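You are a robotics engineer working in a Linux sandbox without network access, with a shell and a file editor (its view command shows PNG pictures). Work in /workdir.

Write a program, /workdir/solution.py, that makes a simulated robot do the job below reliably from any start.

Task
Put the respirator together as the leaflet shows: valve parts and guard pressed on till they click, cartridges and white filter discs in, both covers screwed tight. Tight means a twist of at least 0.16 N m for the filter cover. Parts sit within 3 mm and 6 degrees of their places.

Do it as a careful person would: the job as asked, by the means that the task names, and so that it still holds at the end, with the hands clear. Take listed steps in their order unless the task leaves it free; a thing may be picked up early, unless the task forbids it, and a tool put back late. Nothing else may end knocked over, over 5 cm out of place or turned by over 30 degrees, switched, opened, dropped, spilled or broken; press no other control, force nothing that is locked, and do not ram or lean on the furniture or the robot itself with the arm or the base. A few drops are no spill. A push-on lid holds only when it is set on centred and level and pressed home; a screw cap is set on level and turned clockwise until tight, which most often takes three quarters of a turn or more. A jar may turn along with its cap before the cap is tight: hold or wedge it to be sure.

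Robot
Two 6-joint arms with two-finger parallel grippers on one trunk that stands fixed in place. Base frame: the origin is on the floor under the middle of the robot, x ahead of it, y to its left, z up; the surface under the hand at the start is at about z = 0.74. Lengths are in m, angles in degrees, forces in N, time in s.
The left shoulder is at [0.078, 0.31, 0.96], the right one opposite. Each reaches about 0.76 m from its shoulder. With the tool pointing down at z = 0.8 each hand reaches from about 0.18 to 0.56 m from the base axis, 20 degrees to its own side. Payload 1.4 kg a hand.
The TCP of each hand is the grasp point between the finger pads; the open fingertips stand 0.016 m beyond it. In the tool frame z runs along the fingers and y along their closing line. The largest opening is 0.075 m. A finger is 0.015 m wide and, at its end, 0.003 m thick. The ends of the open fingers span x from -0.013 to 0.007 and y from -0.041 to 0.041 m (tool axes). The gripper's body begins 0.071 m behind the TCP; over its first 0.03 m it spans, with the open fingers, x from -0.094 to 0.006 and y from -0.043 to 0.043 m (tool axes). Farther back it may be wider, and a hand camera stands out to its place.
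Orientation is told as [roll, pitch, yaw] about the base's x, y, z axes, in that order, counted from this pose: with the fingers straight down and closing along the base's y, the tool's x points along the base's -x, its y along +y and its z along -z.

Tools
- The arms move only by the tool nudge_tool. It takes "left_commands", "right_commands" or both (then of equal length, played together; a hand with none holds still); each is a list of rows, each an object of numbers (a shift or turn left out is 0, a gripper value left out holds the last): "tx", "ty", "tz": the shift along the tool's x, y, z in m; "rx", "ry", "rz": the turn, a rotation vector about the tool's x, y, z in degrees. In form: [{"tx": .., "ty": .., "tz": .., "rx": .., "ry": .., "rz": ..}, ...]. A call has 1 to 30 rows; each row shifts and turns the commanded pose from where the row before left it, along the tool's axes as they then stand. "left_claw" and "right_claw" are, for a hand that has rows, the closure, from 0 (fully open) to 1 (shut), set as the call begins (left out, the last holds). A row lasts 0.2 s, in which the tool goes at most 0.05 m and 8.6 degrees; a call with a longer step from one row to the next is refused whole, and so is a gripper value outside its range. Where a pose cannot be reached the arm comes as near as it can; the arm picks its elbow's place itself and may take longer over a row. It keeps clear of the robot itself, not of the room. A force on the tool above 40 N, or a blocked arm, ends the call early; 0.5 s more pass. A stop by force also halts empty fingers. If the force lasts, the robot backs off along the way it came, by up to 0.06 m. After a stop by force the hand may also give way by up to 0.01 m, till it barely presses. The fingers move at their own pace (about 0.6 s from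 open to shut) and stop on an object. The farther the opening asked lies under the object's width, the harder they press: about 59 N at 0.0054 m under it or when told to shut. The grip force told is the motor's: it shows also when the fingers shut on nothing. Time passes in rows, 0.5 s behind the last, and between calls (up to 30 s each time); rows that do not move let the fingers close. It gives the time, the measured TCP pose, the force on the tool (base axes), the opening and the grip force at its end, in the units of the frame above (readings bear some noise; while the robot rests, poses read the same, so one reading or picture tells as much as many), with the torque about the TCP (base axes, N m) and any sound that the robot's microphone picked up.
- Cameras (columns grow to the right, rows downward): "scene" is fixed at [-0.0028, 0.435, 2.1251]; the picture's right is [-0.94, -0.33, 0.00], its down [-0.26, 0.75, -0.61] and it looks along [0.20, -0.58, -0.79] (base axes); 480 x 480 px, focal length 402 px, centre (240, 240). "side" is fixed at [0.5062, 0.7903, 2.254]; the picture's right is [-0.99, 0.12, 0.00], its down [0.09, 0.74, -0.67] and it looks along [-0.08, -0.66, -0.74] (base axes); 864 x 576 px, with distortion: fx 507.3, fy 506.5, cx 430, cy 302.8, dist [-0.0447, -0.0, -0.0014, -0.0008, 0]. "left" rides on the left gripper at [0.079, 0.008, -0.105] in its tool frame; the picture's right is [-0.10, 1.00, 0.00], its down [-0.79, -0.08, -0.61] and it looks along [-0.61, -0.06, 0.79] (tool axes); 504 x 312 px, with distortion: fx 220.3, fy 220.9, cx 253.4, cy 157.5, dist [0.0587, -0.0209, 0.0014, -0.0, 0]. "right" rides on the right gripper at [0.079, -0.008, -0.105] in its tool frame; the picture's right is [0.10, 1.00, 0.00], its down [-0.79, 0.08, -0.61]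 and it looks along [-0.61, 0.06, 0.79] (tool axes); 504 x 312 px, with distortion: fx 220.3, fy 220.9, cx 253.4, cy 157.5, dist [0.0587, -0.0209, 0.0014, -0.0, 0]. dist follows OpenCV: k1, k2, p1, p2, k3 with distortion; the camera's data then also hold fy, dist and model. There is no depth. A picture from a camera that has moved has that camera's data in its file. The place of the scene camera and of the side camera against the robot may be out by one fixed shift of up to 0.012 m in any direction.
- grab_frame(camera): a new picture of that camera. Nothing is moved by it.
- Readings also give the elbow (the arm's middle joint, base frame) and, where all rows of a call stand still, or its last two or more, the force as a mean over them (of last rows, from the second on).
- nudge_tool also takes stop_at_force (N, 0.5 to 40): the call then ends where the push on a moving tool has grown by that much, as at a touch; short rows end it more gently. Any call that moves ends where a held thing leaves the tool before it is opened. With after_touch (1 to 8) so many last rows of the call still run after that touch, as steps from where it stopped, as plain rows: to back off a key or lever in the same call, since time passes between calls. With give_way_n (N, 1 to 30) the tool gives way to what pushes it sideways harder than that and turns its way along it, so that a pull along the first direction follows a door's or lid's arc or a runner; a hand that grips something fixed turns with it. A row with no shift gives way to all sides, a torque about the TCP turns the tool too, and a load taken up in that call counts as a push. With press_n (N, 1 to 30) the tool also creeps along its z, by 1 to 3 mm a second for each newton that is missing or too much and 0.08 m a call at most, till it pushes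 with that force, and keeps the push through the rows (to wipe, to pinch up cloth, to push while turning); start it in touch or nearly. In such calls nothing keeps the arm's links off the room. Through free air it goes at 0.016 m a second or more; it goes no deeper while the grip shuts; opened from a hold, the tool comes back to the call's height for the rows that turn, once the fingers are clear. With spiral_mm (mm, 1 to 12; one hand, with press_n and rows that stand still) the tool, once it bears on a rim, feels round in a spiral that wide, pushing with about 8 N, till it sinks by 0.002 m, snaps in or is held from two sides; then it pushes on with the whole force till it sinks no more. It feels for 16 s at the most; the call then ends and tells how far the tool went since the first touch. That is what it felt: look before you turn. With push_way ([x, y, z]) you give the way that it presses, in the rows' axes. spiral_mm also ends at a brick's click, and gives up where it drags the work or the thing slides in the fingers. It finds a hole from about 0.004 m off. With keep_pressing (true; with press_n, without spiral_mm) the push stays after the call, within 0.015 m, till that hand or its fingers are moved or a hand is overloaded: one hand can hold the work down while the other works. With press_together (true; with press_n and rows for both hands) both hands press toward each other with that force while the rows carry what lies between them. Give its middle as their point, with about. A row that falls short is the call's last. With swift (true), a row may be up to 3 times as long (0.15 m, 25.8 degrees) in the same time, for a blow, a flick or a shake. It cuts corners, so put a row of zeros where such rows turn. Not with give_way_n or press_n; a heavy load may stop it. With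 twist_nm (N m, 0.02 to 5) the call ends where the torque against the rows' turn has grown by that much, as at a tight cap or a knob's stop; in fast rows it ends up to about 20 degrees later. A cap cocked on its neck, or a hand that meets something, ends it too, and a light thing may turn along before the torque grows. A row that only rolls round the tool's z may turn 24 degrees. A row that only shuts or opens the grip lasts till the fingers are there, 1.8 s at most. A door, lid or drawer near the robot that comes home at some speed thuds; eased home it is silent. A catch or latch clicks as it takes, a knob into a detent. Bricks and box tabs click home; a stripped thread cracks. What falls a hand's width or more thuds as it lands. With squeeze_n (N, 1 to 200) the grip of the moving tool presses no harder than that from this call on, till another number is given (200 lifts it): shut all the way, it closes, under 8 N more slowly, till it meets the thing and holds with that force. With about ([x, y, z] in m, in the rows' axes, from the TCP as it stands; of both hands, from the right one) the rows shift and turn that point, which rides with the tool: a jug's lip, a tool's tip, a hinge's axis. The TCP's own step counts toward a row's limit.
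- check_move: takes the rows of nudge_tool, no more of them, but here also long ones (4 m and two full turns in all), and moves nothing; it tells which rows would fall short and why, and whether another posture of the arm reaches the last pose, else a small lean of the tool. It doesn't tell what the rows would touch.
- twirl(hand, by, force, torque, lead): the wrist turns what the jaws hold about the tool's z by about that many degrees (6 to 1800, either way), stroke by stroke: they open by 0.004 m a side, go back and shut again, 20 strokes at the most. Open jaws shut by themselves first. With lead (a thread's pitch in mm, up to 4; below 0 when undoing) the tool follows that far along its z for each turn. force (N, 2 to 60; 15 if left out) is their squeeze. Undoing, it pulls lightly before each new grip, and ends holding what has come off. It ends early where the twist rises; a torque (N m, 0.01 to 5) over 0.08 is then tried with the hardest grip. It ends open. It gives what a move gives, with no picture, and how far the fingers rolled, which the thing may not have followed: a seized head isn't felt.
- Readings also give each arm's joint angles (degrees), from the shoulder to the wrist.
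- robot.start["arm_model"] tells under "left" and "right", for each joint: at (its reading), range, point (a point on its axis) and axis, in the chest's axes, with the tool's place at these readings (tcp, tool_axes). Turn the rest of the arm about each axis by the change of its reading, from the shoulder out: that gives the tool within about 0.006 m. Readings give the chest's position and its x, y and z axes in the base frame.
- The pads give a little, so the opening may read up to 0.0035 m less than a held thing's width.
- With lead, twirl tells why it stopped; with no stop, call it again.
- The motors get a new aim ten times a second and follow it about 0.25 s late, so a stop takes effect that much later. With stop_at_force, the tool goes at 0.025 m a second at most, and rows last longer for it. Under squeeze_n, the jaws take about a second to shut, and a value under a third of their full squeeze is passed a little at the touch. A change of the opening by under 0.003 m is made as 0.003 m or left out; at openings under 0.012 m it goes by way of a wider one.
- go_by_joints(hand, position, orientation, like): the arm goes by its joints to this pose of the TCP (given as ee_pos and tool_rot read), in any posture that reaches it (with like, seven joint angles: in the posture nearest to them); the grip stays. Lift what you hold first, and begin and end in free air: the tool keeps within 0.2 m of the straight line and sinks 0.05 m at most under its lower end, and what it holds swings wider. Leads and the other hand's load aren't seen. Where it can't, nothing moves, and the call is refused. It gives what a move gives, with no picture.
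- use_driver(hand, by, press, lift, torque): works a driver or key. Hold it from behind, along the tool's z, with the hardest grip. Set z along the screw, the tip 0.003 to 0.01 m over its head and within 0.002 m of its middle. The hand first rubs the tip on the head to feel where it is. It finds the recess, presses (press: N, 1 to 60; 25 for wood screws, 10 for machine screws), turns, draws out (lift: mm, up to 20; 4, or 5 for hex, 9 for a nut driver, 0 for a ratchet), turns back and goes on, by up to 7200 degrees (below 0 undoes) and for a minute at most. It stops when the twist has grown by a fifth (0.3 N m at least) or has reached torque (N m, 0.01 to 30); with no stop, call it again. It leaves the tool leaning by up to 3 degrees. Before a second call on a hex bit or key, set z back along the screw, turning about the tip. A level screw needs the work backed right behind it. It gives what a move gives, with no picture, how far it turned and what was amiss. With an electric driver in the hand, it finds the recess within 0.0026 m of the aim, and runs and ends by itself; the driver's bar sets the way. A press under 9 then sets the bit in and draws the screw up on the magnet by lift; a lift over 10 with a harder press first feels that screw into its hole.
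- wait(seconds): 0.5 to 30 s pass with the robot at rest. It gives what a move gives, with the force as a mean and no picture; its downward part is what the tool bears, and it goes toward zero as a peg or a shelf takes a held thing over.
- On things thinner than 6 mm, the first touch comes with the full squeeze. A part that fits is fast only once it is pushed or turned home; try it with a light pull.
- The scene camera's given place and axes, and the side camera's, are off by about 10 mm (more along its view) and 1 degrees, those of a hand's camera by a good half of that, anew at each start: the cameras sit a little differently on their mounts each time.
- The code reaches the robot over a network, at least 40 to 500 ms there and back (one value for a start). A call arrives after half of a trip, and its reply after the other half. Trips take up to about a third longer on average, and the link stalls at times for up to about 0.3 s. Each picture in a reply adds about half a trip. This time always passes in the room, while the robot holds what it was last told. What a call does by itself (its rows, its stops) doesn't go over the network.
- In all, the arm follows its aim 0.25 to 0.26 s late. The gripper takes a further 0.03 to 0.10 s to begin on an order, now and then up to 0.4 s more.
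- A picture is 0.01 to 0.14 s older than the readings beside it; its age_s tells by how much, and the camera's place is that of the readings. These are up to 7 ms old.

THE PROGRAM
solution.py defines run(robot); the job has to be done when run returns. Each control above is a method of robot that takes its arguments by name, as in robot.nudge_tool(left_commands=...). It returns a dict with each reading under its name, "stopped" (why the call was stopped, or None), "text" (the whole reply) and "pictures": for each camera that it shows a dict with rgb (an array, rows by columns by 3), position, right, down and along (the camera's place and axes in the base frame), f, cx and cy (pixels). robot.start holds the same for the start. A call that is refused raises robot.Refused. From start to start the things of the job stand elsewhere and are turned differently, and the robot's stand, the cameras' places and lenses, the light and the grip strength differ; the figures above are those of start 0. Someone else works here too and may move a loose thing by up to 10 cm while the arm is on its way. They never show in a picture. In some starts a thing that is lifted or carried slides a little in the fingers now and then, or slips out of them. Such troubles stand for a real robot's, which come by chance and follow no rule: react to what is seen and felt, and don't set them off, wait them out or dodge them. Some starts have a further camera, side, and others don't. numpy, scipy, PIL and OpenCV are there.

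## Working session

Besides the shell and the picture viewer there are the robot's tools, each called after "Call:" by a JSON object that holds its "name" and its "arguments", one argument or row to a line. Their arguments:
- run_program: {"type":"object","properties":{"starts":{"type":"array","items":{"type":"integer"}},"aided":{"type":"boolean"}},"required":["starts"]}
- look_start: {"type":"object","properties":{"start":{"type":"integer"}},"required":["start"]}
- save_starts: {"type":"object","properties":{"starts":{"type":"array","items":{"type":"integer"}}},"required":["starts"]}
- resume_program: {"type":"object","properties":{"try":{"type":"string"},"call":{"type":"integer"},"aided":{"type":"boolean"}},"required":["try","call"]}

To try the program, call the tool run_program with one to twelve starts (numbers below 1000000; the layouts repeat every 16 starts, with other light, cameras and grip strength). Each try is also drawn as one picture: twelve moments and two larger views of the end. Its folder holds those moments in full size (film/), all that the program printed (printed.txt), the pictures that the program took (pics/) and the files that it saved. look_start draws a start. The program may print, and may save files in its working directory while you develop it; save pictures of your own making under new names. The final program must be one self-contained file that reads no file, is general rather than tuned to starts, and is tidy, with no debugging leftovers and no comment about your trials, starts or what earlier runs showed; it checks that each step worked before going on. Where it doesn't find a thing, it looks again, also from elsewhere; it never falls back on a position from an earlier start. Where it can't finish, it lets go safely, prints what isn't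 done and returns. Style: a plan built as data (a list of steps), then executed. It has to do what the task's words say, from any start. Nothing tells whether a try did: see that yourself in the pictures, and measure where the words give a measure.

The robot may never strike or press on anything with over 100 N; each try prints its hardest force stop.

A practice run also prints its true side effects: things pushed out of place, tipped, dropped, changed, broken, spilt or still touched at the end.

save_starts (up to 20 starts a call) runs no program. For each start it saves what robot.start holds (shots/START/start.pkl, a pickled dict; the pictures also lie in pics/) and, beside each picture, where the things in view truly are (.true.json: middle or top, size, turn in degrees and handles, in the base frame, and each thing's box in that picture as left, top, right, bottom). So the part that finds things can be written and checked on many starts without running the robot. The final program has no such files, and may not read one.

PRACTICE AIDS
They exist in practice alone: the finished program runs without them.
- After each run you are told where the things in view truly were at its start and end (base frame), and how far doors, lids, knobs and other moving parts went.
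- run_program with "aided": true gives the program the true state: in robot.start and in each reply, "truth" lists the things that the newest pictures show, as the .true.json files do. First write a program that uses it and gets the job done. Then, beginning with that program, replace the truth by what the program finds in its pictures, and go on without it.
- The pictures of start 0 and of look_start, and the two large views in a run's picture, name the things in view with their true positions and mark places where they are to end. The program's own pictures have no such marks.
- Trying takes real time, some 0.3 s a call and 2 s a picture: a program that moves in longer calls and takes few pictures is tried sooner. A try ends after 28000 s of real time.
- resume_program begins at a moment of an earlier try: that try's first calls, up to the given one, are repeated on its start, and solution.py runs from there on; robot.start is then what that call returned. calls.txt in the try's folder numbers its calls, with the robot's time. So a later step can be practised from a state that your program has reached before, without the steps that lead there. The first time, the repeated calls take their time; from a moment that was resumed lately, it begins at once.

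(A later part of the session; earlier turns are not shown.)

```bash
cd /workdir && cat src/g_scene.py src/h_plan.py
```

```text
# ---------------------------------------------------------------- keeping track of the scene

INVENTORY = ("facepiece", "cover", "cover", "cartridge", "cartridge", "white", "white",
             "blue", "blue", "orange", "guard", "seat")
# Places to look from: x, y toward the hand's own side, z, heading toward that side and lean in degrees.
LOOKOUTS = ((0.24, 0.30, 0.94, 0, 0), (0.24, 0.10, 0.95, 0, 0), (0.36, 0.05, 0.95, -15, 6),
            (0.46, 0.10, 0.94, -10, 20), (0.50, 0.32, 0.93, 0, 20), (0.37, 0.31, 0.94, 12, 8))
PARK = (0.24, 0.42, 0.98, 0, 0)


def lookout(hand, x, y, z, heading, lean):
    return Pose([x, y * SIDE[hand], z], tool_axes(heading * DEG * SIDE[hand], lean * DEG))


def cells(points):
    """The map cells under these points."""
    i, j = np.rint((points[..., :2] - GRID[0, 0]) / CELL).astype(int).T
    return np.clip(i, 0, len(GRID_X) - 1), np.clip(j, 0, len(GRID_Y) - 1)


class Scene:
    """The robot with its two arms, and what it knows of the things before it."""

    def __init__(self, robot):
        self.robot, self.reply = robot, robot.start
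        self.clicks = self.pops = 0     # how often a push fit was heard to go home, and to come undone
        self.belief = Belief()
        self.arms = {hand: Arm(self, hand) for hand in HANDS}
        self.parts = [Part(self.belief, kind) for kind in INVENTORY]
        self.face = self.parts[0]
        self.board = self.ground = self.view = self.face_stood = None

    def call(self, name, **arguments):
        self.reply = getattr(self.robot, name)(**arguments)
        heard = str(self.reply.get("heard"))
        self.clicks, self.pops = self.clicks + ("snap" in heard or "click" in heard), self.pops + ("pop" in heard)
        for hand, arm in self.arms.items():
            arm.tool.moved_to(inverse(hand, read_pose(self.reply, hand))[0])
            arm.tool.opening = arm.reading("gripper_width")
        return self.reply

    @property
    def covers(self):
        """The covers that are on the facepiece."""
        return [part for part in self.parts if part.kind == "cover" and part.site]

    def fitted(self, site):
        """The parts at a site, from the lowest up."""
        return sorted((part for part in self.parts if part.site == site), key=lambda part: part.middle[2])

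    def look(self, arm, search=False):
        """Takes a picture and measures the parts in it; with search, it also seeks those that are missing.
        Tells for each part whether it showed, or None if it was out of sight."""
        picture = self.robot.grab_frame(camera=arm.hand)["pictures"][arm.hand]
        view = self.view = View(arm.tool, picture, [each.tool for each in self.arms.values()])
        view.mask_hands()
        if search and not arm.held and arm.tool.opening > 0.025:
            view.measure_fingers()
        shown = dict.fromkeys(self.parts)
        for _ in range(2):
            for part in sorted(self.belief.parts, key=lambda part: part.site is None):
                if not part.firm and not shown[part]:
                    shown[part] = view.measure(part)
        if [shown[cover] for cover in self.covers] == [True, True]:
            shown[self.face] = True
        for part in self.belief.parts:
            if shown[part]:
                part.seen, part.missed = part.seen + 1, 0
            elif shown[part] is False:
                part.missed += 1
        if search:
            self.search(view, shown)
        return shown

    def search(self, view, shown):
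        overhead = Overhead(view)
        for kind in dict.fromkeys(INVENTORY):
            wanted = [part for part in self.parts if part.kind == kind and part.parent is None
                      and not shown[part] and (part.missed or part.seen < 2)]
            if not wanted:
                continue
            places = overhead.facepiece_places(self.tops()) if kind == "facepiece" else overhead.places(kind)
            for pose in places:
                part = min(wanted, key=lambda part: norm(part.pose.t - pose.t) if part.seen else 0.15, default=None)
                if part and self.try_at(view, part, pose, shown):
                    shown[part] = True
                    wanted.remove(part)
            for part in wanted:
                if part.missed > min(part.seen, 2):
                    part.seen = 0

    def tops(self):
        """What shows at each site of the facepiece, and at what height."""
        tops = {"port": ("port", PORT_AT[2] * MM)} | dict.fromkeys(CUPS, ("cup", CUP_AT[0][2] * MM))
        for site in SITES:
            for part in self.fitted(site):
                if part.kind != "blue":
                    tops[site] = (part.kind, part.local.t[2])
        return tops

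    def crowded(self, part, shown):
        """Whether another part stands where this one is thought to be."""
        for other in self.belief.parts:
            if other is not part and other.parent is None and not other.missed:
                room = 0.75 * (RADIUS[part.kind] + RADIUS[other.kind])
                if other.kind == part.kind and not shown[other]:
                    room += 0.04
                if norm((other.pose.t - part.pose.t)[:2]) < room:
                    return True
        return False

    def try_at(self, view, part, pose, shown):
        """Takes it that the part stands about at this pose if the picture bears that out."""
        before = self.belief.snapshot()
        part.seen, part.missed = 1, 0
        if part is self.face:
            part.restart(pose, doubt((40, 40, 0.4), (0.3, 0.3, 15)))
            found = (all(view.measure(cover, doubt(4, 2), 0.7) for cover in self.covers)
                     and view.measure(part, doubt(4, (2, 2, 4)), 0.55 if self.covers else 0.7))
        else:
            top, found = Pose(UP * HEIGHT[part.kind]), False
            view.found.pop(part, None)
            for tilt in [(0, 0), *(10 * DEG * COMPASS[::2])]:
                part.restart(pose @ top @ Pose(R=rot([*tilt, 0])) @ top.inv(), doubt((40, 40, 5), (9, 9, 20)))
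                found = (not self.crowded(part, shown) and view.measure(part, doubt(4, (8, 8, 20)), 0.84)
                         and not self.crowded(part, shown))
                if found or not any(tilt) and not 0.4 < np.mean(view.found.get(part, 0)) < 0.84:
                    break
        if not found:
            self.belief.restore(before)
        return found

    def level(self, part, z, surely=True):
        """Takes in that a part stands upright at this height; unless surely, only if the pictures agree."""
        upright = Pose([*part.pose.t[:2], z], turn_onto(part.pose.R[:, 2], UP) @ part.pose.R)
        rows = np.diag(1 / doubt(0.6, 0.4))[2:5]
        miss, spread = rows @ upright.step_to(part.pose), rows @ part.spread() @ rows.T
        if surely or (np.trace(spread) > 3 and miss @ np.linalg.solve(spread + 25 * np.eye(3), miss) < 12):
            self.belief.observe(part, None, upright, rows)

    def settle(self):
        """Parts that lie wholly on the board or the table are level with it."""
        for part in self.belief.parts:
            under = self.ground[np.linalg.norm(GRID - part.pose.t[:2], axis=2) < RADIUS[part.kind] + 0.006]
            if part.parent is None and len(under) and np.ptp(under) < MM:
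                self.level(part, under[0], surely=False)

    def park(self, arm):
        arm.travel(lookout(arm.hand, *PARK))

    def survey(self, parts, least=0):
        """Looks from one place after another, at least so many times, until these parts are well known."""
        views = []
        for x_off, y_off, z_off in ((0, 0, 0), (0.03, 0.07, -0.02), (-0.02, -0.05, -0.02)):
            spots = [(arm, lookout(hand, *spot).shifted([x_off, y_off * SIDE[hand], z_off]))
                     for hand, arm in self.arms.items() for spot in LOOKOUTS]
            if self.board:
                spots.sort(key=lambda spot: min(norm(spot[1].t + [0.08, 0, 0] - part.pose.t) for part in parts))
            for arm, pose in spots:
                if len(views) >= least and all(part.seen > 1 and not part.missed for part in parts):
                    return views
                self.park(self.arms[OTHER[arm.hand]])
                arm.travel(pose, opening=None if arm.held else FULL_OPENING * (pose.t[0] < 0.3))
                self.look(arm, search=True)
                views.append(self.view)
        lost = [NAMES[part.kind] for part in parts if not part.seen]
        if lost:
            raise Trouble("cannot find the " + " or the ".join(lost))
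        return views

    def terrain(self, without=()):
        """A height map of all that lies about."""
        heights = self.ground.copy()
        for part in self.belief.parts:
            if part not in without and part.parent not in without:
                near = np.linalg.norm(GRID - part.middle[:2], axis=2) < RADIUS[part.kind] + 0.01
                eye = part.pose.t + 20 * UP
                rays = np.insert(GRID[near] - eye[:2], 2, -20, axis=1)
                for lathe in SHAPES[part.kind]:
                    far = lathe.hit(part.pose.inv()(eye), rays @ part.pose.R)[0]
                    heights[near] = np.maximum(heights[near], eye[2] - 20 * far)
        for rim in self.face.pose(np.array(CUP_AT) * MM) if self.face not in without else ():
            cup = np.linalg.norm(GRID - rim[:2], axis=2) < 31.5 * MM
            heights[cup] = np.maximum(heights[cup], rim[2])
        return heights

# ---------------------------------------------------------------- choosing grips and places

TIP = np.array([-1, 0, 10]) * MM    # the point between the pads that takes hold
FINGERTIPS = np.array([[5, 0, 15], [-7.5, 0, 14]]) * MM
# In mm: the width gripped, the gap beside each open finger, the heights of the fingertips and of the
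# top over the foot. In degrees: the hand's lean, best and steepest for fitting. The squeeze in N.
# In mm over the board: the height of the foot clear of its site, where it enters the fit and where it sits;
# and how much higher it may seem to rest.
Handling = namedtuple("Handling", "width gap low top lean steepest squeeze above entry seated leeway", defaults=(0,) * 4)
HANDLING = {"facepiece": Handling(62, 6.5, 59, 97, 10, 45, 60),
            "seat": Handling(30, 8, 7, 22, 12, 22, 45, 61, 56.6, 52, 4),
            "orange": Handling(13, 7, 3, 12, 12, 25, 4, 78, 74, 67, 3),
            "guard": Handling(39, 8, 18, 33, 12, 22, 45, 75, 57, 50, 4),
            "blue": Handling(13, 7, 3, 12, 18, 28, 4, 70, 64, 54, 3.5),
            "cartridge": Handling(57, 7, 17, 26, 8, 20, 30, 83, 78, 66, 3),
            "white": Handling(56, 7, -1.5, 3, 10, 20, 6, 98, 93.5, 93.5, 2),
            "cover": Handling(69, 3, 12, 33, 8, 20, 30, 102, 78.5, 76, 1.7)}
TURNING = Handling(69, 3, 15, 33, 0, 10, 7)     # a cover that is being screwed on
Grip = namedtuple("Grip", "cost arm part site how heading lean")
Strokes = namedtuple("Strokes", "score arm lean first last holder fork")
TURNING_Z, FORK_Z = 92 * MM, 91 * MM    # heights of the TIP over the board
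STROKE_STEP, STROKE_STEPS = 6 * DEG, 27


def hand_cloud(hand, opening):
    """Points all over a hand, with some air round its body."""
    lumps = hand_hulls(hand, opening)
    padded = [lump + 6 * MM * np.sign(lump - lump.mean(0)) for lump in lumps[4:]]
    return np.vstack([filled(lump, 4) for lump in lumps[:4] + padded])


class Room:
    """Tells how near a hand comes to what lies about."""

    def __init__(self, heights):
        self.layers = np.array([cv2.dilate(heights, cv2.getStructuringElement(cv2.MORPH_ELLIPSE, (size, size)))
                                for size in (3, 5, 7, 11)])

    def cost(self, points):
        i, j = cells(points)
        return (np.inf, 4, 1.5, 0.5, 0)[(self.layers[:, i, j] < points[:, 2]).all(1).sum()]


def grip_pose(grip, up=0.0):
    """The hand's pose for a grip, or so many mm short of it."""
    axes, pose = tool_axes(grip.heading, grip.lean * DEG), grip.part.pose
    dip = -((FINGERTIPS - TIP) @ axes.T)[:, 2].min()
    foot = Pose(pose(SITES.get(grip.site, 0 * UP)), turn_onto(UP, pose.R[:, 2]))
    along = min(up, grip.how.top - grip.how.low + 6)
    return (foot @ Pose(UP * ((grip.how.low + along) * MM + dip) - axes @ TIP, axes)).shifted(UP * (up - along) * MM)


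def holding(arm, in_hand, point, turn=0.0, tilt=0.0):
    """The hand's pose that has a held part upright with its foot at a point; the hand heads straight out
    from its arm but for 'turn'. With tilt, hand and part lean so much less."""
    axis = in_hand.R[:, 2]
    axes = tool_axes(arm.bearing(point) + turn, np.arctan2(-axis[0], -axis[2]))
    axes = turn_onto(axes @ axis, UP) @ axes
    axes = rot(axes[:, 1] * tilt) @ axes
    return Pose(point - axes @ in_hand.t, axes)


def grips(scene, part, site=None, how=None):
    """All ways to take a part, or the facepiece by one of its sites. Squeezed along its length or width,
    the facepiece would give and spring the valve parts, so it is only gripped across a diagonal."""
    how = how or HANDLING[part.kind]
    room = Room(scene.terrain(without=() if site else (part,)))
    found = []
    for arm in scene.arms.values():
        cloud = hand_cloud(arm.hand, (how.width + 2 * how.gap) * MM)
        centre = part.pose(SITES.get(site, 0 * UP))
        turns = np.arange(-100, 101, 10)
        if site:
            diagonals = (np.arctan2(*part.pose.R[1::-1, 0]) - arm.bearing(centre)) / DEG % 90 + np.arange(-225, 136, 90)
            turns = [turn + aside for turn, aside in product(diagonals, (-9, 0, 9)) if abs(turn + aside) < 110]
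        for turn, more in product(turns, range(-30, 51, 4)) if arm.distance(centre) < 0.72 else ():
            grip = Grip(0, arm, part, site, how, arm.bearing(centre) + turn * DEG, how.lean + more + 2)
            if not -18 < grip.lean < 62:
                continue
            poses = grip_pose(grip), grip_pose(grip, how.top - how.low + 6)
            slack = min(map(arm.slack, poses))
            if slack > 2:
                near = max(room.cost(pose(cloud) + UP * max(1.5 - how.low, 0) * MM) for pose in poses)
                cost = abs(grip.lean - how.lean) / 8 + abs(turn) / 60 + near + max(5 - slack, 0) / 3
                found += [grip._replace(cost=cost)] * bool(np.isfinite(near))
    return sorted(found, key=lambda grip: grip.cost)


def first_clear(options, what):
    """The first of these (grip, ...) that the robot's own body is not in the way of."""
    for option in options[:40]:
        if option[0].arm.clears_body(grip_pose(option[0])):
            return option
    raise Trouble("no way to take the " + what)


def serves(scene, arm, in_hand, how, site):
    """By how many degrees an arm reaches a site with a part held so."""
    return min(arm.slack(holding(arm, in_hand, scene.face.pose(SITES[site] + UP * z * MM)))
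               for z in (how.seated, how.above + 8))


def choose_grip(scene, parts, sites):
    """The best grip on one of these parts and the site for it; no site if it has to be taken anew on the way."""
    options = []
    for part in parts:
        slacks = {}
        for grip in grips(scene, part):
            options.append((grip._replace(cost=grip.cost + 20), None))
            for site in sites if 0 <= grip.lean <= grip.how.steepest else ():
                key = grip.arm, grip.lean, site
                if key not in slacks:
                    slacks[key] = serves(scene, grip.arm, grip_pose(grip).inv() @ part.pose, grip.how, site)
                if slacks[key] > 2:
                    stretch = grip.arm.distance(scene.face.pose(SITES[site]))
                    options.append((grip._replace(cost=grip.cost + 15 * stretch + max(5 - slacks[key], 0) / 2), site))
    return first_clear(sorted(options, key=lambda option: option[0].cost), NAMES[parts[0].kind])


def distance_map(blocked):
    return cv2.distanceTransform(np.uint8(~blocked), cv2.DIST_L2, 5) * CELL


def choose_rest(scene, arm, taker):
    """Where on the board a hand can put its part down for 'taker' to have it within easy reach: the arguments
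    of holding()."""
    part, heights = arm.held, scene.terrain(without=(arm.held,))
    places = GRID[::5, ::5].reshape(-1, 2)
    flat = distance_map(np.abs(scene.ground - BOARD_Z) > MM)[cells(places)] - RADIUS[part.kind]
    free = distance_map(heights > STAND_Z + MM)[cells(places)] - RADIUS[part.kind]
    costs = (np.abs(taker.distance(places) - 0.36) + 0.1 * np.linalg.norm(places - part.pose.t[:2], axis=1)
             + 2 * np.maximum(0.05 - free, 0) + np.maximum(0.33 - places[:, 0], 0))
    good = (flat > 0.008) & (free > 0.015)
    room, cloud = Room(heights), hand_cloud(arm.hand, arm.release)
    for tilt in np.array([0, 10, 20, 30]) * DEG:
        for place, turn in product(places[good][np.argsort(costs[good])[:150]], np.array([0, 35, -35]) * DEG):
            point = np.r_[place, BOARD_Z + RADIUS[part.kind] * np.sin(tilt)]
            pose = holding(arm, part.local, point, turn, tilt)
            if arm.slack(pose) > 3 and room.cost(pose(cloud) + 4 * MM * UP) == 0 and arm.clears_body(pose):
                return point, turn, tilt
    raise Trouble("no place to put the " + NAMES[part.kind])


def strain(scene, places, turn, sites):
    """How far the arms have to stretch for these sites with the facepiece at each of these places."""
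    left, right = ([arm.distance(places + (turn @ SITES[site])[:2]) for site in sites] for arm in scene.arms.values())
    if sites == PORT:
        return np.minimum(left[0], right[0]) - 0.035
    askew = (turn @ rot(-6 * DEG * UP))[0, 0] ** 2      # the cups should stand side by side, one for each hand
    return np.minimum(np.maximum(left[0], right[1]), np.maximum(left[1], right[0])) + 0.14 * askew


def choose_shift(scene, sites, limit):
    """A grip on the facepiece and a better pose for it, unless the strain for these sites is under the limit."""
    face = scene.face
    now = strain(scene, face.pose.t[:2], face.pose.R, sites)
    if now < limit:
        return None
    heights = scene.terrain(without=(face,))
    places = GRID[::3, ::3][scene.ground[::3, ::3] == np.float32(BOARD_Z)]
    edge = distance_map(scene.ground < BOARD_Z - MM)
    fixed, loose = distance_map(scene.ground > BOARD_Z + MM), distance_map(heights > scene.ground + MM)
    goals = []
    for angle in np.arange(-170, 181, 10) * DEG:
        turn, free = turn_onto(face.pose.R[:, 2], UP) @ face.pose.R @ rot(UP * angle), np.inf
        for centre, radius, foot in FOOTPRINT:
            under = cells(places + (turn @ centre)[:2] * MM)
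            free = np.minimum(free, loose[under] - radius * MM - 0.018)
            if foot:
                free = np.minimum(free, np.minimum(fixed[under] - 0.008, edge[under] + 0.004) - radius * MM)
        stretch = strain(scene, places, turn, sites)
        costs = (np.maximum(stretch, 0.435) + 0.5 * np.maximum(0.015 - free, 0) + 0.008 * abs(angle)
                 + 0.02 * np.linalg.norm(places - face.pose.t[:2], axis=1) + np.maximum(0.37 - places[:, 0], 0))
        costs[(free < 0) | (stretch > now - 0.012)] = np.inf
        goals += [(costs[i], Pose([*places[i], BOARD_Z], turn)) for i in np.argsort(costs)[:1] if np.isfinite(costs[i])]
    covered = [cover.site for cover in scene.covers]
    how = HANDLING["facepiece"]._replace(width=69, gap=3, low=85, top=108) if len(covered) == 2 else HANDLING["facepiece"]
    ways = [grip for site in CUPS if goals and (len(covered) == 2 or site not in covered)
            for grip in grips(scene, face, site, how)]
    room, options = Room(heights), []
    for (cost, goal), grip in product(sorted(goals, key=lambda goal: goal[0])[:14], sorted(ways, key=lambda way: way.cost)[:150]):
        pose = goal @ face.pose.inv() @ grip_pose(grip)
        if grip.arm.slack(pose) > 4 and room.cost(pose(hand_cloud(grip.arm.hand, FULL_OPENING))) == 0:
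            options.append((grip._replace(cost=cost + 0.002 * grip.cost), goal, pose))
    for grip, goal, pose in sorted(options, key=lambda option: option[0].cost)[:40]:
        if grip.arm.clears_body(grip_pose(grip)) and grip.arm.clears_body(pose):
            return grip, goal
    return None


def at_site(scene, site, z, heading, lean):
    """The hand's pose with its TIP on the axis of a site."""
    axes = tool_axes(heading, lean * DEG)
    return Pose(scene.face.pose(SITES[site] + UP * z) - axes @ TIP, axes)


def fork_pose(scene, site, heading, lean, back=0.0):
    """The pose of a hand whose open fingers fork round the cover at a site, or so many mm short of it."""
    way = rot(UP * heading) @ [-1, 0, 0.3]
    return at_site(scene, site, FORK_Z, heading, lean).shifted(way * (8 + back) * MM)


def choose_strokes(scene, site):
    """How one hand turns the cover at a site while the other's open fingers fork round the other cover."""
    far = CUPS[1 - CUPS.index(site)]
    centre = scene.face.pose(SITES[site])
    along = centre - scene.face.pose(SITES[far])
    hand = "left" if along[1] > 0 else "right"
    arm, holder = scene.arms[hand], scene.arms[OTHER[hand]]
    cloud, fork_cloud = (hand_cloud(each.hand, FULL_OPENING) for each in (arm, holder))
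    room, options = Room(scene.terrain(without=(scene.face,))), []
    headings = arm.bearing(centre) + np.arange(17, -18, -1) * STROKE_STEP
    turning = {lean: [[at_site(scene, site, TURNING_Z + up * MM, heading, lean) for up in (0, 28)] for heading in headings]
               for lean in (0, 4, 8, 12)}
    reached = {lean: [min(map(arm.slack, poses)) > 2 and room.cost(poses[0](cloud)) == 0 for poses in turning[lean]]
               for lean in turning}
    for fork_lean, aside in product((76, 70, 64, 58), (0, 15, -15, 30, -30, 45, -45)):
        fork_heading = np.arctan2(along[1], along[0]) + aside * DEG
        path = [fork_pose(scene, far, fork_heading, fork_lean, back) for back in (0, 30, 60)]
        if min(map(holder.slack, path)) < 3 or max(room.cost(pose(fork_cloud)) for pose in path) > 0:
            continue
        tree = cKDTree(path[0](fork_cloud))
        for lean in turning:
            free = [ok and tree.query(np.vstack([pose(cloud) for pose in poses]), distance_upper_bound=0.014)[0].min() > 0.014
                    for ok, poses in zip(reached[lean], turning[lean])]
            for first, count in product(range(len(free)), range(5, STROKE_STEPS + 1)):
                if sum(free[first:first + count + 1]) > count:
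                    ends = headings[first], headings[first + count]
                    score = 6 * count - 2 * lean - 0.7 * abs(aside) - 0.1 * abs(np.mean(ends) - headings.mean()) / DEG
                    options.append(Strokes(score, arm, lean, *ends, holder, (far, fork_heading, fork_lean)))
    return max(options, key=lambda strokes: strokes.score, default=None)
```

```bash
cd /workdir && cat src/a_geom.py src/c_filter.py; ls dev; cat dev/hooks.py
```

```text
"""Puts the respirator together as its leaflet shows.

The hand cameras find the parts by colour and pattern and measure them by fitting
their outlines. One Kalman filter holds the parts' poses together with the errors of
the arms and cameras, so each picture also tells where the fingers truly are.
The job is the list PLAN at the end of this file; run() works through it.
"""
from collections import namedtuple
from itertools import product

import cv2
import numpy as np
from scipy.ndimage import gaussian_filter1d
from scipy.spatial import cKDTree
from scipy.spatial.transform import Rotation

MM = 0.001
DEG = np.pi / 180
UP = np.array([0.0, 0.0, 1.0])
HANDS = ("left", "right")
SIDE = {"left": 1, "right": -1}
OTHER = {"left": "right", "right": "left"}


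# ---------------------------------------------------------------- poses

def norm(v):
    return float(np.linalg.norm(v))


def skew(v):
    return np.array([[0, -v[2], v[1]], [v[2], 0, -v[0]], [-v[1], v[0], 0]])


def rot(v):
    """The rotation matrix of a rotation vector."""
    angle = norm(v)
    if angle < 1e-12:
        return np.eye(3)
    k = skew(np.asarray(v) / angle)
    return np.eye(3) + np.sin(angle) * k + (1 - np.cos(angle)) * k @ k


def rotvec(matrix):
    return Rotation.from_matrix(matrix).as_rotvec()


def turn_onto(a, b):
    """The least rotation that takes the unit vector a to the unit vector b."""
    axis = np.cross(a, b)
    return rot(axis / max(norm(axis), 1e-12) * np.arctan2(norm(axis), a @ b))


class Pose:
    """A rigid motion: a rotation R, then a shift t."""

    def __init__(self, t=(0, 0, 0), R=None):
        self.t = np.array(t, float)
        self.R = np.eye(3) if R is None else R

    def __matmul__(self, other):
        return Pose(self.t + self.R @ other.t, self.R @ other.R)

    def __call__(self, points):
        return np.asarray(points) @ self.R.T + self.t

    def inv(self):
        return Pose(-self.R.T @ self.t, self.R.T)

    def shifted(self, shift):
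        return Pose(self.t + shift, self.R)

    def nudged(self, step):
        """Shifted by step[:3] and turned about its own origin by step[3:]."""
        return Pose(self.t + step[:3], rot(step[3:]) @ self.R)

    def step_to(self, other):
        return np.r_[other.t - self.t, rotvec(other.R @ self.R.T)]


POINTING_DOWN = np.diag([-1.0, 1.0, -1.0])


def tool_axes(heading, lean):
    """Fingers down, leaning by 'lean' toward the compass direction 'heading'."""
    return rot(UP * heading) @ rot([0, -lean, 0]) @ POINTING_DOWN


# ---------------------------------------------------------------- the arms' geometry

JOINT_ZERO = np.array([0, 0, 90, 0, 90, 0]) * DEG
JOINT_LOW = np.array([-148, -88, 2, -88, 2, -118]) * DEG
JOINT_HIGH = np.array([173, 118, 175, 88, 178, 118]) * DEG
JOINT_POINTS = np.array([[0.06, 0, 0], [0.08, 0, 0], [0.08, 0, 0.264],
                         [0.325, 0, 0.324], [0.399, 0, 0.324], [0.4343, 0, 0.324]])
TCP_AT_ZERO = Pose([0.5653, 0, 0.28], np.array([[0.0, 0, 1], [0, 1, 0], [-1, 0, 0]]))
UPPER_ARM = 0.264
FOREARM = np.hypot(0.245, 0.06)
FOREARM_SLANT = np.arctan2(0.06, 0.245)


def arm_base(hand):
    return np.array([0, 0.3 * SIDE[hand], 0.96])


def forward(hand, q):
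    """The tool's pose, its Jacobian and the joints' places at the joint angles q."""
    s = SIDE[hand]
    axes = np.array([[0, 0, -s], [0, 1, 0], [0, 1, 0], [0, 1, 0], [0, 0, s], [-s, 0, 0]], float)
    link = Pose(arm_base(hand))
    points, ways = [], []
    for point, axis, angle in zip(JOINT_POINTS, axes, q - JOINT_ZERO):
        points.append(link(point))
        ways.append(link.R @ axis)
        turn = rot(axis * angle)
        link = link @ Pose(point - turn @ point, turn)
    tool = link @ TCP_AT_ZERO
    points, ways = np.array(points), np.array(ways)
    return tool, np.vstack([np.cross(ways, tool.t - points).T, ways.T]), points


def inverse(hand, tool):
    """The joint angles (elbow up) for a tool pose, and how much stretch the arm has left."""
    s = SIDE[hand]
    flange = tool @ TCP_AT_ZERO.inv()
    wrist = flange(JOINT_POINTS[4]) - arm_base(hand) - JOINT_POINTS[0]
    azimuth = np.arctan2(wrist[1], wrist[0])
    axes = rot(-UP * azimuth) @ flange.R
    pitch = np.arctan2(-axes[2, 0], axes[0, 0])
    swing = np.arcsin(np.clip(axes[1, 0], -1, 1))
    roll = np.arctan2(-axes[1, 2], axes[1, 1])
    out = np.hypot(wrist[0], wrist[1]) - 0.02 - 0.074 * np.cos(pitch)
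    up = wrist[2] + 0.074 * np.sin(pitch)
    span = np.hypot(out, up)
    bend = np.arccos(np.clip((span ** 2 - UPPER_ARM ** 2 - FOREARM ** 2) / (2 * UPPER_ARM * FOREARM), -1, 1))
    shoulder = np.arctan2(out, up) - np.arctan2(FOREARM * np.sin(bend), UPPER_ARM + FOREARM * np.cos(bend))
    elbow = bend - np.pi / 2 + FOREARM_SLANT
    q = np.array([-s * azimuth, shoulder, elbow, pitch - shoulder - elbow, s * swing, -s * roll])
    return q + JOINT_ZERO, UPPER_ARM + FOREARM - span


def read_pose(reply, hand):
    turn = Rotation.from_euler("xyz", reply[hand + "_tool_rot"], degrees=True).as_matrix()
    return Pose(reply[hand + "_ee_pos"], turn @ POINTING_DOWN)



# ---------------------------------------------------------------- what is known, and how well

JOINT_PLAY = np.array([0.15, 0, 0, 0, 0.08, 0.06]) * DEG
JOINT_DOUBT = np.array([1.5, 3, 3, 3, 1.5, 4]) * DEG


def doubt(shift_mm, turn_deg):
    """Six standard deviations; each argument is one number or three."""
    return np.r_[np.ones(3) * shift_mm * MM, np.ones(3) * turn_deg * DEG]


DRIFT = doubt(1.2, 0.2)


def camera_mount(hand):
    s = -SIDE[hand]
    axes = np.array([[0.098 * s, 0.995, 0], [-0.787, 0.077 * s, -0.612], [-0.609, 0.060 * s, 0.791]])
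    return Pose([0.079, -0.008 * s, -0.105], Rotation.from_matrix(axes.T).as_matrix())


def carried(jacobian, offset):
    """The Jacobian of a frame that rides at this offset on another."""
    return np.vstack([jacobian[:3] - skew(offset) @ jacobian[3:], jacobian[3:]])


def turned(R, jacobian):
    return np.vstack([R @ jacobian[:3], R @ jacobian[3:]])


class Frame:
    """Something whose pose against its parent (None: the base) is estimated."""

    def __init__(self, belief, pose, sigmas, parent=None):
        self.belief, self.local, self.parent = belief, pose, parent
        self.slot = belief.enrol(self, sigmas)

    def correct(self, step):
        self.local = self.local.nudged(step)

    @property
    def pose(self):
        return self.parent.pose @ self.local if self.parent else self.local

    def locate(self):
        """Its pose in the base frame, and how that changes with the filter's state."""
        base, jacobian = self.parent.locate() if self.parent else (Pose(), self.belief.blank())
        pose = base @ self.local
        jacobian = carried(jacobian, pose.t - base.t)
        jacobian[:, self.slot] += turned(base.R, np.eye(6))
        return pose, jacobian

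    def against(self, frame):
        """The same in another frame's axes."""
        pose, jacobian = self.locate()
        if frame is None:
            return pose, jacobian
        base, other = frame.locate()
        return base.inv() @ pose, turned(base.R.T, jacobian - carried(other, pose.t - base.t))

    def spread(self, frame=None):
        jacobian = self.against(frame)[1]
        return jacobian @ self.belief.cov @ jacobian.T

    def hand_to(self, parent):
        """From now on it rides on another parent."""
        self.local, jacobian = self.against(parent)
        self.parent = parent
        change = np.eye(len(self.belief.cov))
        change[self.slot] = jacobian
        self.belief.cov = change @ self.belief.cov @ change.T

    def loosen(self, sigmas):
        """It may have moved by about this much along its parent's axes."""
        self.belief.cov[self.slot, self.slot] += np.diag(sigmas ** 2)

    def restart(self, pose, sigmas, parent=None):
        self.local, self.parent = pose, parent
        self.belief.cov[self.slot, :] = self.belief.cov[:, self.slot] = 0
        self.loosen(sigmas)


class Tool(Frame):
    """Where a hand truly is: its joints' readings, their offsets, their play and a slow drift."""

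    def __init__(self, belief, hand, q):
        self.belief, self.hand, self.parent = belief, hand, None
        self.slot = belief.enrol(self, np.r_[JOINT_DOUBT, DRIFT])
        self.q, self.play, self.error = q, np.zeros(6), np.zeros(12)
        self.opening = 0.075
        self.camera = Frame(belief, camera_mount(hand), doubt(5, 0.6), self)

    def correct(self, step):
        self.error = self.error + step

    @property
    def pose(self):
        return forward(self.hand, self.q + self.error[:6] - self.play)[0].nudged(self.error[6:])

    def locate(self):
        pose, by_joint, _ = forward(self.hand, self.q + self.error[:6] - self.play)
        jacobian = self.belief.blank()
        jacobian[:, self.slot] = np.hstack([by_joint, np.eye(6)])
        return pose.nudged(self.error[6:]), jacobian

    def loosen(self, sigmas):
        self.belief.cov[self.slot, self.slot] += np.diag(np.r_[np.zeros(6), sigmas ** 2])

    def moved_to(self, q):
        kept = np.exp(-norm(q - self.q) / 0.8)
        self.play = np.clip(self.play + q - self.q, -JOINT_PLAY, JOINT_PLAY)
        self.q = q
        drift = slice(self.slot.start + 6, self.slot.stop)
        self.error[6:] *= kept
        self.belief.cov[drift, :] *= kept
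        self.belief.cov[:, drift] *= kept
        self.loosen(DRIFT * np.sqrt(1 - kept ** 2))

    def joints_for(self, pose):
        """What the joints read when the hand is truly at this pose, and the stretch left."""
        q, stretch = inverse(self.hand, pose.nudged(-self.error[6:]))
        return q - self.error[:6] + self.play, stretch


class Part(Frame):
    """A part of the respirator; its frame lies in the middle of its foot."""

    def __init__(self, belief, kind):
        super().__init__(belief, Pose(), np.zeros(6))
        self.kind = kind
        self.seen = 0       # in how many pictures since it was found; 0 while its place is unknown
        self.missed = 0     # in how many pictures in a row it should have shown, and did not
        self.site = None    # where on the facepiece it has been fitted
        self.firm = False   # whether it is done with, and counts as a piece of the facepiece
        self.turned = 0.0   # how far it has been screwed on
        self.tight = False

    @property
    def middle(self):
        return self.pose(UP * HEIGHT[self.kind] / 2)

    @property
    def squash(self):
        """The matrix by which the fingers flatten it."""
        if self.kind not in RUBBER or not isinstance(self.parent, Tool):
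            return np.eye(3)
        closing = self.local.R[1]
        return np.eye(3) - np.clip(1 - self.parent.opening / KNOB, 0, 0.8) * np.outer(closing, closing)


class Belief:
    """An extended Kalman filter over all frames."""

    def __init__(self):
        self.cov = np.zeros((0, 0))
        self.frames = []

    @property
    def parts(self):
        """The parts whose places are known."""
        return [frame for frame in self.frames if isinstance(frame, Part) and frame.seen]

    def snapshot(self):
        return self.cov.copy(), [dict(vars(frame)) for frame in self.frames]

    def restore(self, snapshot):
        self.cov = snapshot[0]
        for frame, state in zip(self.frames, snapshot[1]):
            vars(frame).update(state)

    def blank(self):
        return np.zeros((6, len(self.cov)))

    def enrol(self, frame, sigmas):
        slot = slice(len(self.cov), len(self.cov) + len(sigmas))
        self.cov = np.pad(self.cov, (0, len(sigmas)))
        self.cov[slot, slot] = np.diag(sigmas ** 2)
        self.frames.append(frame)
        return slot

    def observe(self, thing, frame, pose, rows, values=0.0):
        """Takes in that rows @ (the step from 'pose' to the thing's pose in the frame) = values, give or take 1."""
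        total = np.zeros(len(self.cov))
        for _ in range(2):
            now, jacobian = thing.against(frame)
            H = rows @ jacobian
            gain = np.linalg.solve(H @ self.cov @ H.T + np.eye(len(H)), H @ self.cov).T
            step = gain @ (values - rows @ pose.step_to(now) + H @ total) - total
            for each in self.frames:
                each.correct(step[each.slot])
            total += step
        rest = np.eye(len(self.cov)) - gain @ H
        self.cov = rest @ self.cov @ rest.T + gain @ gain.T
D.pkl
a.png
an1.py
an2.py
ba.py
ba1.py
ba2.pkl
ba2.py
bl.py
build.py
cal.py
cam0.py
contr.py
contr2.py
crop.py
dl.py
dump.py
e0.png
e1.png
e2.png
e3.png
e4.png
e5.png
ed.py
fg.py
fing.pkl
fing.py
fing2.py
hooks.py
jq.py
kfit.py
kin.py
kin0.py
lag.py
lg.sh
lib0.py
m1.py
m_left.png
m_right.png
mk.py
mont.py
mv.py
ov.py
rel.py
replay.py
res.py
show.py
t.py
t19.py
t23.py
t_det.py
t_det2.py
t_ekf.py
t_face.py
t_plan.py
t_reach.py
t_ring.py
t_str.py
t_sur.py
tg.sh
v1.py
v2.py
v3.py
v4.py
wh.py
x1.py
x2.py
x3.py
xlib.py
zoom1.py
import pickle,os,time,traceback,sys
np.set_printoptions(precision=1,suppress=True,linewidth=220)
KIND={'respirator facepiece':'facepiece','valve seat':'seat','orange valve disc':'orange','valve guard':'guard','blue valve disc':'blue','filter cartridge':'cartridge','white filter disc':'white','filter cover':'cover'}
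LOG=open('log.txt','w')
def note(*a): print(*a,file=LOG,flush=True)
class Spy:
    def __init__(s,robot): s.robot=robot; s.start=robot.start; s.Refused=robot.Refused; s.n=0; s.seen=[]; s.log=[('start',{},s.slim(robot.start))]; s.eat(robot.start)
    def slim(s,r):
        r=dict(r)
        if r.get('pictures'): r['pictures']={c:{**p,'rgb':cv2.imencode('.png',p['rgb'][...,::-1])[1].tobytes()} for c,p in r['pictures'].items()}
        return r
    def eat(s,r):
        if r.get('truth'): s.seen=r['truth']
    def __getattr__(s,name):
        f=getattr(s.robot,name)
        def g(**kw):
            try: r=f(**kw)
            except s.Refused as e: s.log.append((name,kw,{'refused':str(e)})); note('   REFUSED',name,e); raise
            s.n+=1; s.eat(r); s.log.append((name,kw,s.slim(r)))
            extra={k:v for k,v in r.items() if k not in('pictures','truth','text','taken','stops so far','time','chest position','chest axes') and not k.startswith(('left_','right_')) and 'joints allow' not in k and v is not None}
            if extra and name!='check_move': note('   #%d'%s.n,name,extra)
            return r
        return g
    def save(s): pickle.dump(s.log,open('log.pkl','wb'))
def overlay(v,name,sc=2):
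    im=cv2.resize(np.clip(255*(v.rgb/255)**0.75*(1-0.15*v.blind[...,None]),0,255).astype(np.uint8),None,fx=sc,fy=sc,interpolation=cv2.INTER_CUBIC)
    for p in v.belief.parts:
        pose=p.against(v.camera)[0]; X,n,s=v.outline(p,pose)
        if len(X):
            for u in v.project(pose(X)): cv2.circle(im,tuple(np.round((u+.5)*sc-.5).astype(int)),0,(255,0,0),-1)
    cv2.imwrite(name+'.jpg',im[::-1,::-1,::-1])
def truth_of(sc,part):
    c=[t for t in sc.robot.seen if KIND.get(t['name'])==part.kind]
    return min(c,key=lambda t:norm(t['centre']-part.middle)) if c else None
def f1(v): return '('+' '.join('%.1f'%x for x in v)+')'
def f0(v): return '('+' '.join('%.0f'%x for x in v)+')'
def yaw(R): return np.degrees(np.arctan2(R[1,0],R[0,0]))
def tilt(R): return np.degrees(np.arccos(min(1,R[2,2])))
def describe(sc,part):
    f=sc.face; t=truth_of(sc,part); tf=truth_of(sc,f); s=part.kind[:4]; rel=part.against(f)[0]
    site=min(SITES.values(),key=lambda x:norm(x[:2]-rel.t[:2]))
    if part is not f and norm(site[:2]-rel.t[:2])<0.015:
        s+=' on'+f1((rel.t-site)*1000)+' t%.1f'%tilt(rel.R)
        if t and tf: s+=' true'+f1((rot(-UP*tf['yaw']*DEG)@(np.array(t['centre'])-tf['centre'])+[0,0,0.039-HEIGHT[part.kind]/2]-site)*1000)+' t%d'%t['tilt']+(' y%d'%((t['yaw']-tf['yaw'])%360) if part.kind=='cover' else '')
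    else:
        s+=f0(part.middle*1000)+' t%.0f'%tilt(part.pose.R)+(' y%.0f'%yaw(part.pose.R) if part is f else '')
        if t: s+=' err'+f0((part.middle-t['centre'])*1000)+' t%d'%t['tilt']+(' y%d'%t['yaw'] if part is f else '')
    return s
SHARES={}
_measure=View.measure
def measure_(v,part,*a,**k):
    r=_measure(v,part,*a,**k)
    if not a: SHARES.setdefault(part,[]).append('-' if r is None else '%d%s'%(100*v.found[part].mean(),'' if r else '!'))
    return r
View.measure=measure_
_watch=watch
def watch(sc,arm,*parts,**k):
    SHARES.clear(); fr=sys._getframe(2); bad=True
    try: r=_watch(sc,arm,*parts,**k); bad=False; return r
    finally:
        note('#%d %s:%d %s'%(sc.robot.n,fr.f_code.co_name,fr.f_lineno,arm.hand[0]),' | '.join(describe(sc,p)+' s'+','.join(SHARES.get(p,[])) for p in parts+tuple(q for q in sc.parts if q not in parts and (q is arm.held or q.site and not q.firm))),'F'+f0(sc.reply.get(arm.hand+'_mean force',arm.reading('ft_force'))),'w%.1f'%(1000*arm.tool.opening))
        if bad: overlay(sc.view,'v%04d'%sc.robot.n)
_look=Scene.look
def look_(sc,arm,search=False):
    r=_look(sc,arm,search)
    if search: note('#%d search %s'%(sc.robot.n,arm.hand[0]),' '.join('%s%d/%d'%(p.kind[:2],p.seen,p.missed) for p in sc.parts if not p.site))
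    return r
Scene.look=look_
def traced(name,say=lambda *a,**k:''):
    f=globals()[name]
    def g(*a,**k):
        sc=next((x for x in a if isinstance(x,Scene)),None) or a[0].scene
        note('>> #%d %s'%(sc.robot.n,name),say(*a,**k),'t=%.0f real=%.0f'%(sc.reply['time'],time.time()-T0))
        if name in('fit','tighten'): STATES[sc.robot.n]=dump_state(sc)
        try: return f(*a,**k)
        except Trouble as e: note('!! #%d %s: %s'%(sc.robot.n,name,e)); raise
    globals()[name]=g; return f,g
T0=time.time(); STATES={}; RESUME=None
def dump_state(sc):
    F=sc.belief.frames; ix=lambda x:None if x is None else F.index(x)
    fr=[{k:(('@',v.t.copy(),v.R.copy()) if isinstance(v,Pose) else v) for k,v in vars(f).items() if k not in('belief','parent','camera','slot')} for f in F]
    return dict(cov=sc.belief.cov.copy(),fr=fr,par=[ix(f.parent) for f in F],held={h:ix(a.held) for h,a in sc.arms.items()},ground=sc.ground,cmd={h:(a.command.t,a.command.R,a.command_known) for h,a in sc.arms.items()})
def load_state(sc,d):
    F=sc.belief.frames; sc.belief.cov=d['cov']; sc.ground=d['ground']; sc.board=Pose()
    for f,v,p in zip(F,d['fr'],d['par']):
        vars(f).update({k:Pose(x[1],x[2]) if isinstance(x,tuple) else x for k,x in v.items()}); f.parent=None if p is None else F[p]
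    for h,a in sc.arms.items():
        a.held=None if d['held'][h] is None else F[d['held'][h]]; a.command=Pose(*d['cmd'][h][:2]); a.command_known=d['cmd'][h][2]
        note('resumed',h,'joints off',(inverse(h,read_pose(sc.reply,h))[0]-a.tool.q)/DEG)
swap=dict([traced('take',lambda sc,g:'%s %s lean %d turn %d cost %.1f'%(g.arm.hand,g.part.kind,g.lean,(g.heading-g.arm.bearing(g.part.pose.t))/DEG,g.cost)),
  traced('put_down',lambda sc,a,p,*z:f0(p.t*1000)),traced('lower_in',lambda sc,a,s:s+' in hand'+f1(a.held.local.t*1000)+f0(a.held.local.R[:,2]*57.3)),traced('press_home'),traced('catch_thread'),traced('set_fork'),traced('stroke',lambda sc,s,c,o,**k:'%s lean %d %d deg, turned %d fork %d'%(s.arm.hand,s.lean,(s.first-s.last)/DEG+.5,c.turned/DEG,s.fork[2])),traced('recover'),traced('find'),
  traced('fit',lambda sc,s:s.text),traced('tighten')])
PLAN=[s._replace(skill=swap.get(s.skill,s.skill),finish=swap.get(s.finish,s.finish)) for s in PLAN]
_trim=Arm.trim
def trim_(arm,pose,point,*a,**k):
    n=arm.scene.robot.n; m0=arm.miss(pose,point); m=_trim(arm,pose,point,*a,**k); b=rot(-UP*arm.bearing(pose.t)); note('     trim',f1(b@m0*1000),'->',f1(b@m*1000),arm.scene.robot.n-n); return m
Arm.trim=trim_
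def wrap_(name):
    f=getattr(Arm,name)
    def g(arm,pose,point,*a,**k):
        n=arm.scene.robot.n; m0=arm.miss(pose,point); r=f(arm,pose,point,*a,**k); b=rot(-UP*arm.bearing(pose.t))
        if arm.scene.robot.n>n: note('     '+name,f1(b@m0*1000),'->',f1(b@arm.miss(pose,point)*1000),arm.scene.robot.n-n)
        return r
    setattr(Arm,name,g)
wrap_('line_up'); wrap_('sink')
_send=Arm.send
def send_(arm,*a,**k):
    p=arm.tool.pose
    try: return _send(arm,*a,**k)
    finally:
        who=sys._getframe(1).f_code.co_name; sc=arm.scene
        if who in('press_home','sweep','relax','come_round','catch_thread'):
            t=truth_of(sc,sc.face); note('     #%d %s'%(sc.robot.n,who),'F'+f1(sc.reply.get(arm.hand+'_mean force',arm.reading('ft_force'))),'Tz %.2f'%arm.reading('torque')[2],'moved'+f1((arm.tool.pose.t-p.t)*1000),'yaw %.0f'%yaw(arm.tool.pose.R@p.R.T),'w%.1f'%(1000*arm.tool.opening),'g%.0f'%arm.reading('grip_force'))
Arm.send=send_
OPS=[]; DEPTH=[0]; SC=[]
def ident(x):
    sc=SC[0]
    if isinstance(x,Part): return ('@part',sc.parts.index(x))
    if isinstance(x,Tool): return ('@tool',x.hand)
    if isinstance(x,Arm): return ('@arm',x.hand)
    if isinstance(x,Belief): return ('@belief',0)
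    if isinstance(x,Scene): return ('@scene',0)
    if isinstance(x,Pose): return ('@pose',x.t.copy(),x.R.copy())
    return x
def recorded(owner,name):
    f=getattr(owner,name) if owner else globals()[name]
    def g(*a,**k):
        if SC and not DEPTH[0]:
            sc=SC[0]; fr=sys._getframe(1)
            OPS.append((name,len(sc.robot.log),[ident(x) for x in a],k,[(p.site,p.seen,p.firm) for p in sc.parts],{h:ident(x.held) for h,x in sc.arms.items()},fr.f_code.co_name,fr.f_lineno))
        DEPTH[0]+=1
        try: return f(*a,**k)
        finally: DEPTH[0]-=1
    if owner: setattr(owner,name,g)
    else: globals()[name]=g
for o,n in ((Frame,'loosen'),(Frame,'hand_to'),(Frame,'restart'),(Scene,'look'),(Scene,'level'),(Scene,'settle'),(Belief,'observe'),(None,'watch')): recorded(o,n)
_tloosen=Tool.loosen
_init=Scene.__init__
def init_(sc,robot):
    _init(sc,robot)
    if RESUME:
        import base64,zlib; load_state(sc,pickle.loads(zlib.decompress(base64.b85decode(RESUME))))
    STATES['first']=dump_state(sc); SC.append(sc)
Scene.__init__=init_
_run=run
def run(robot):
    spy=Spy(robot)
    try: _run(spy)
    except Exception: note(traceback.format_exc()); raise
    finally: note('END real=%.0f calls=%d'%(time.time()-T0,spy.n)); spy.save(); pickle.dump((OPS,SC[0].ground),open('ops.pkl','wb')); pickle.dump(STATES,open('states.pkl','wb'))
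```

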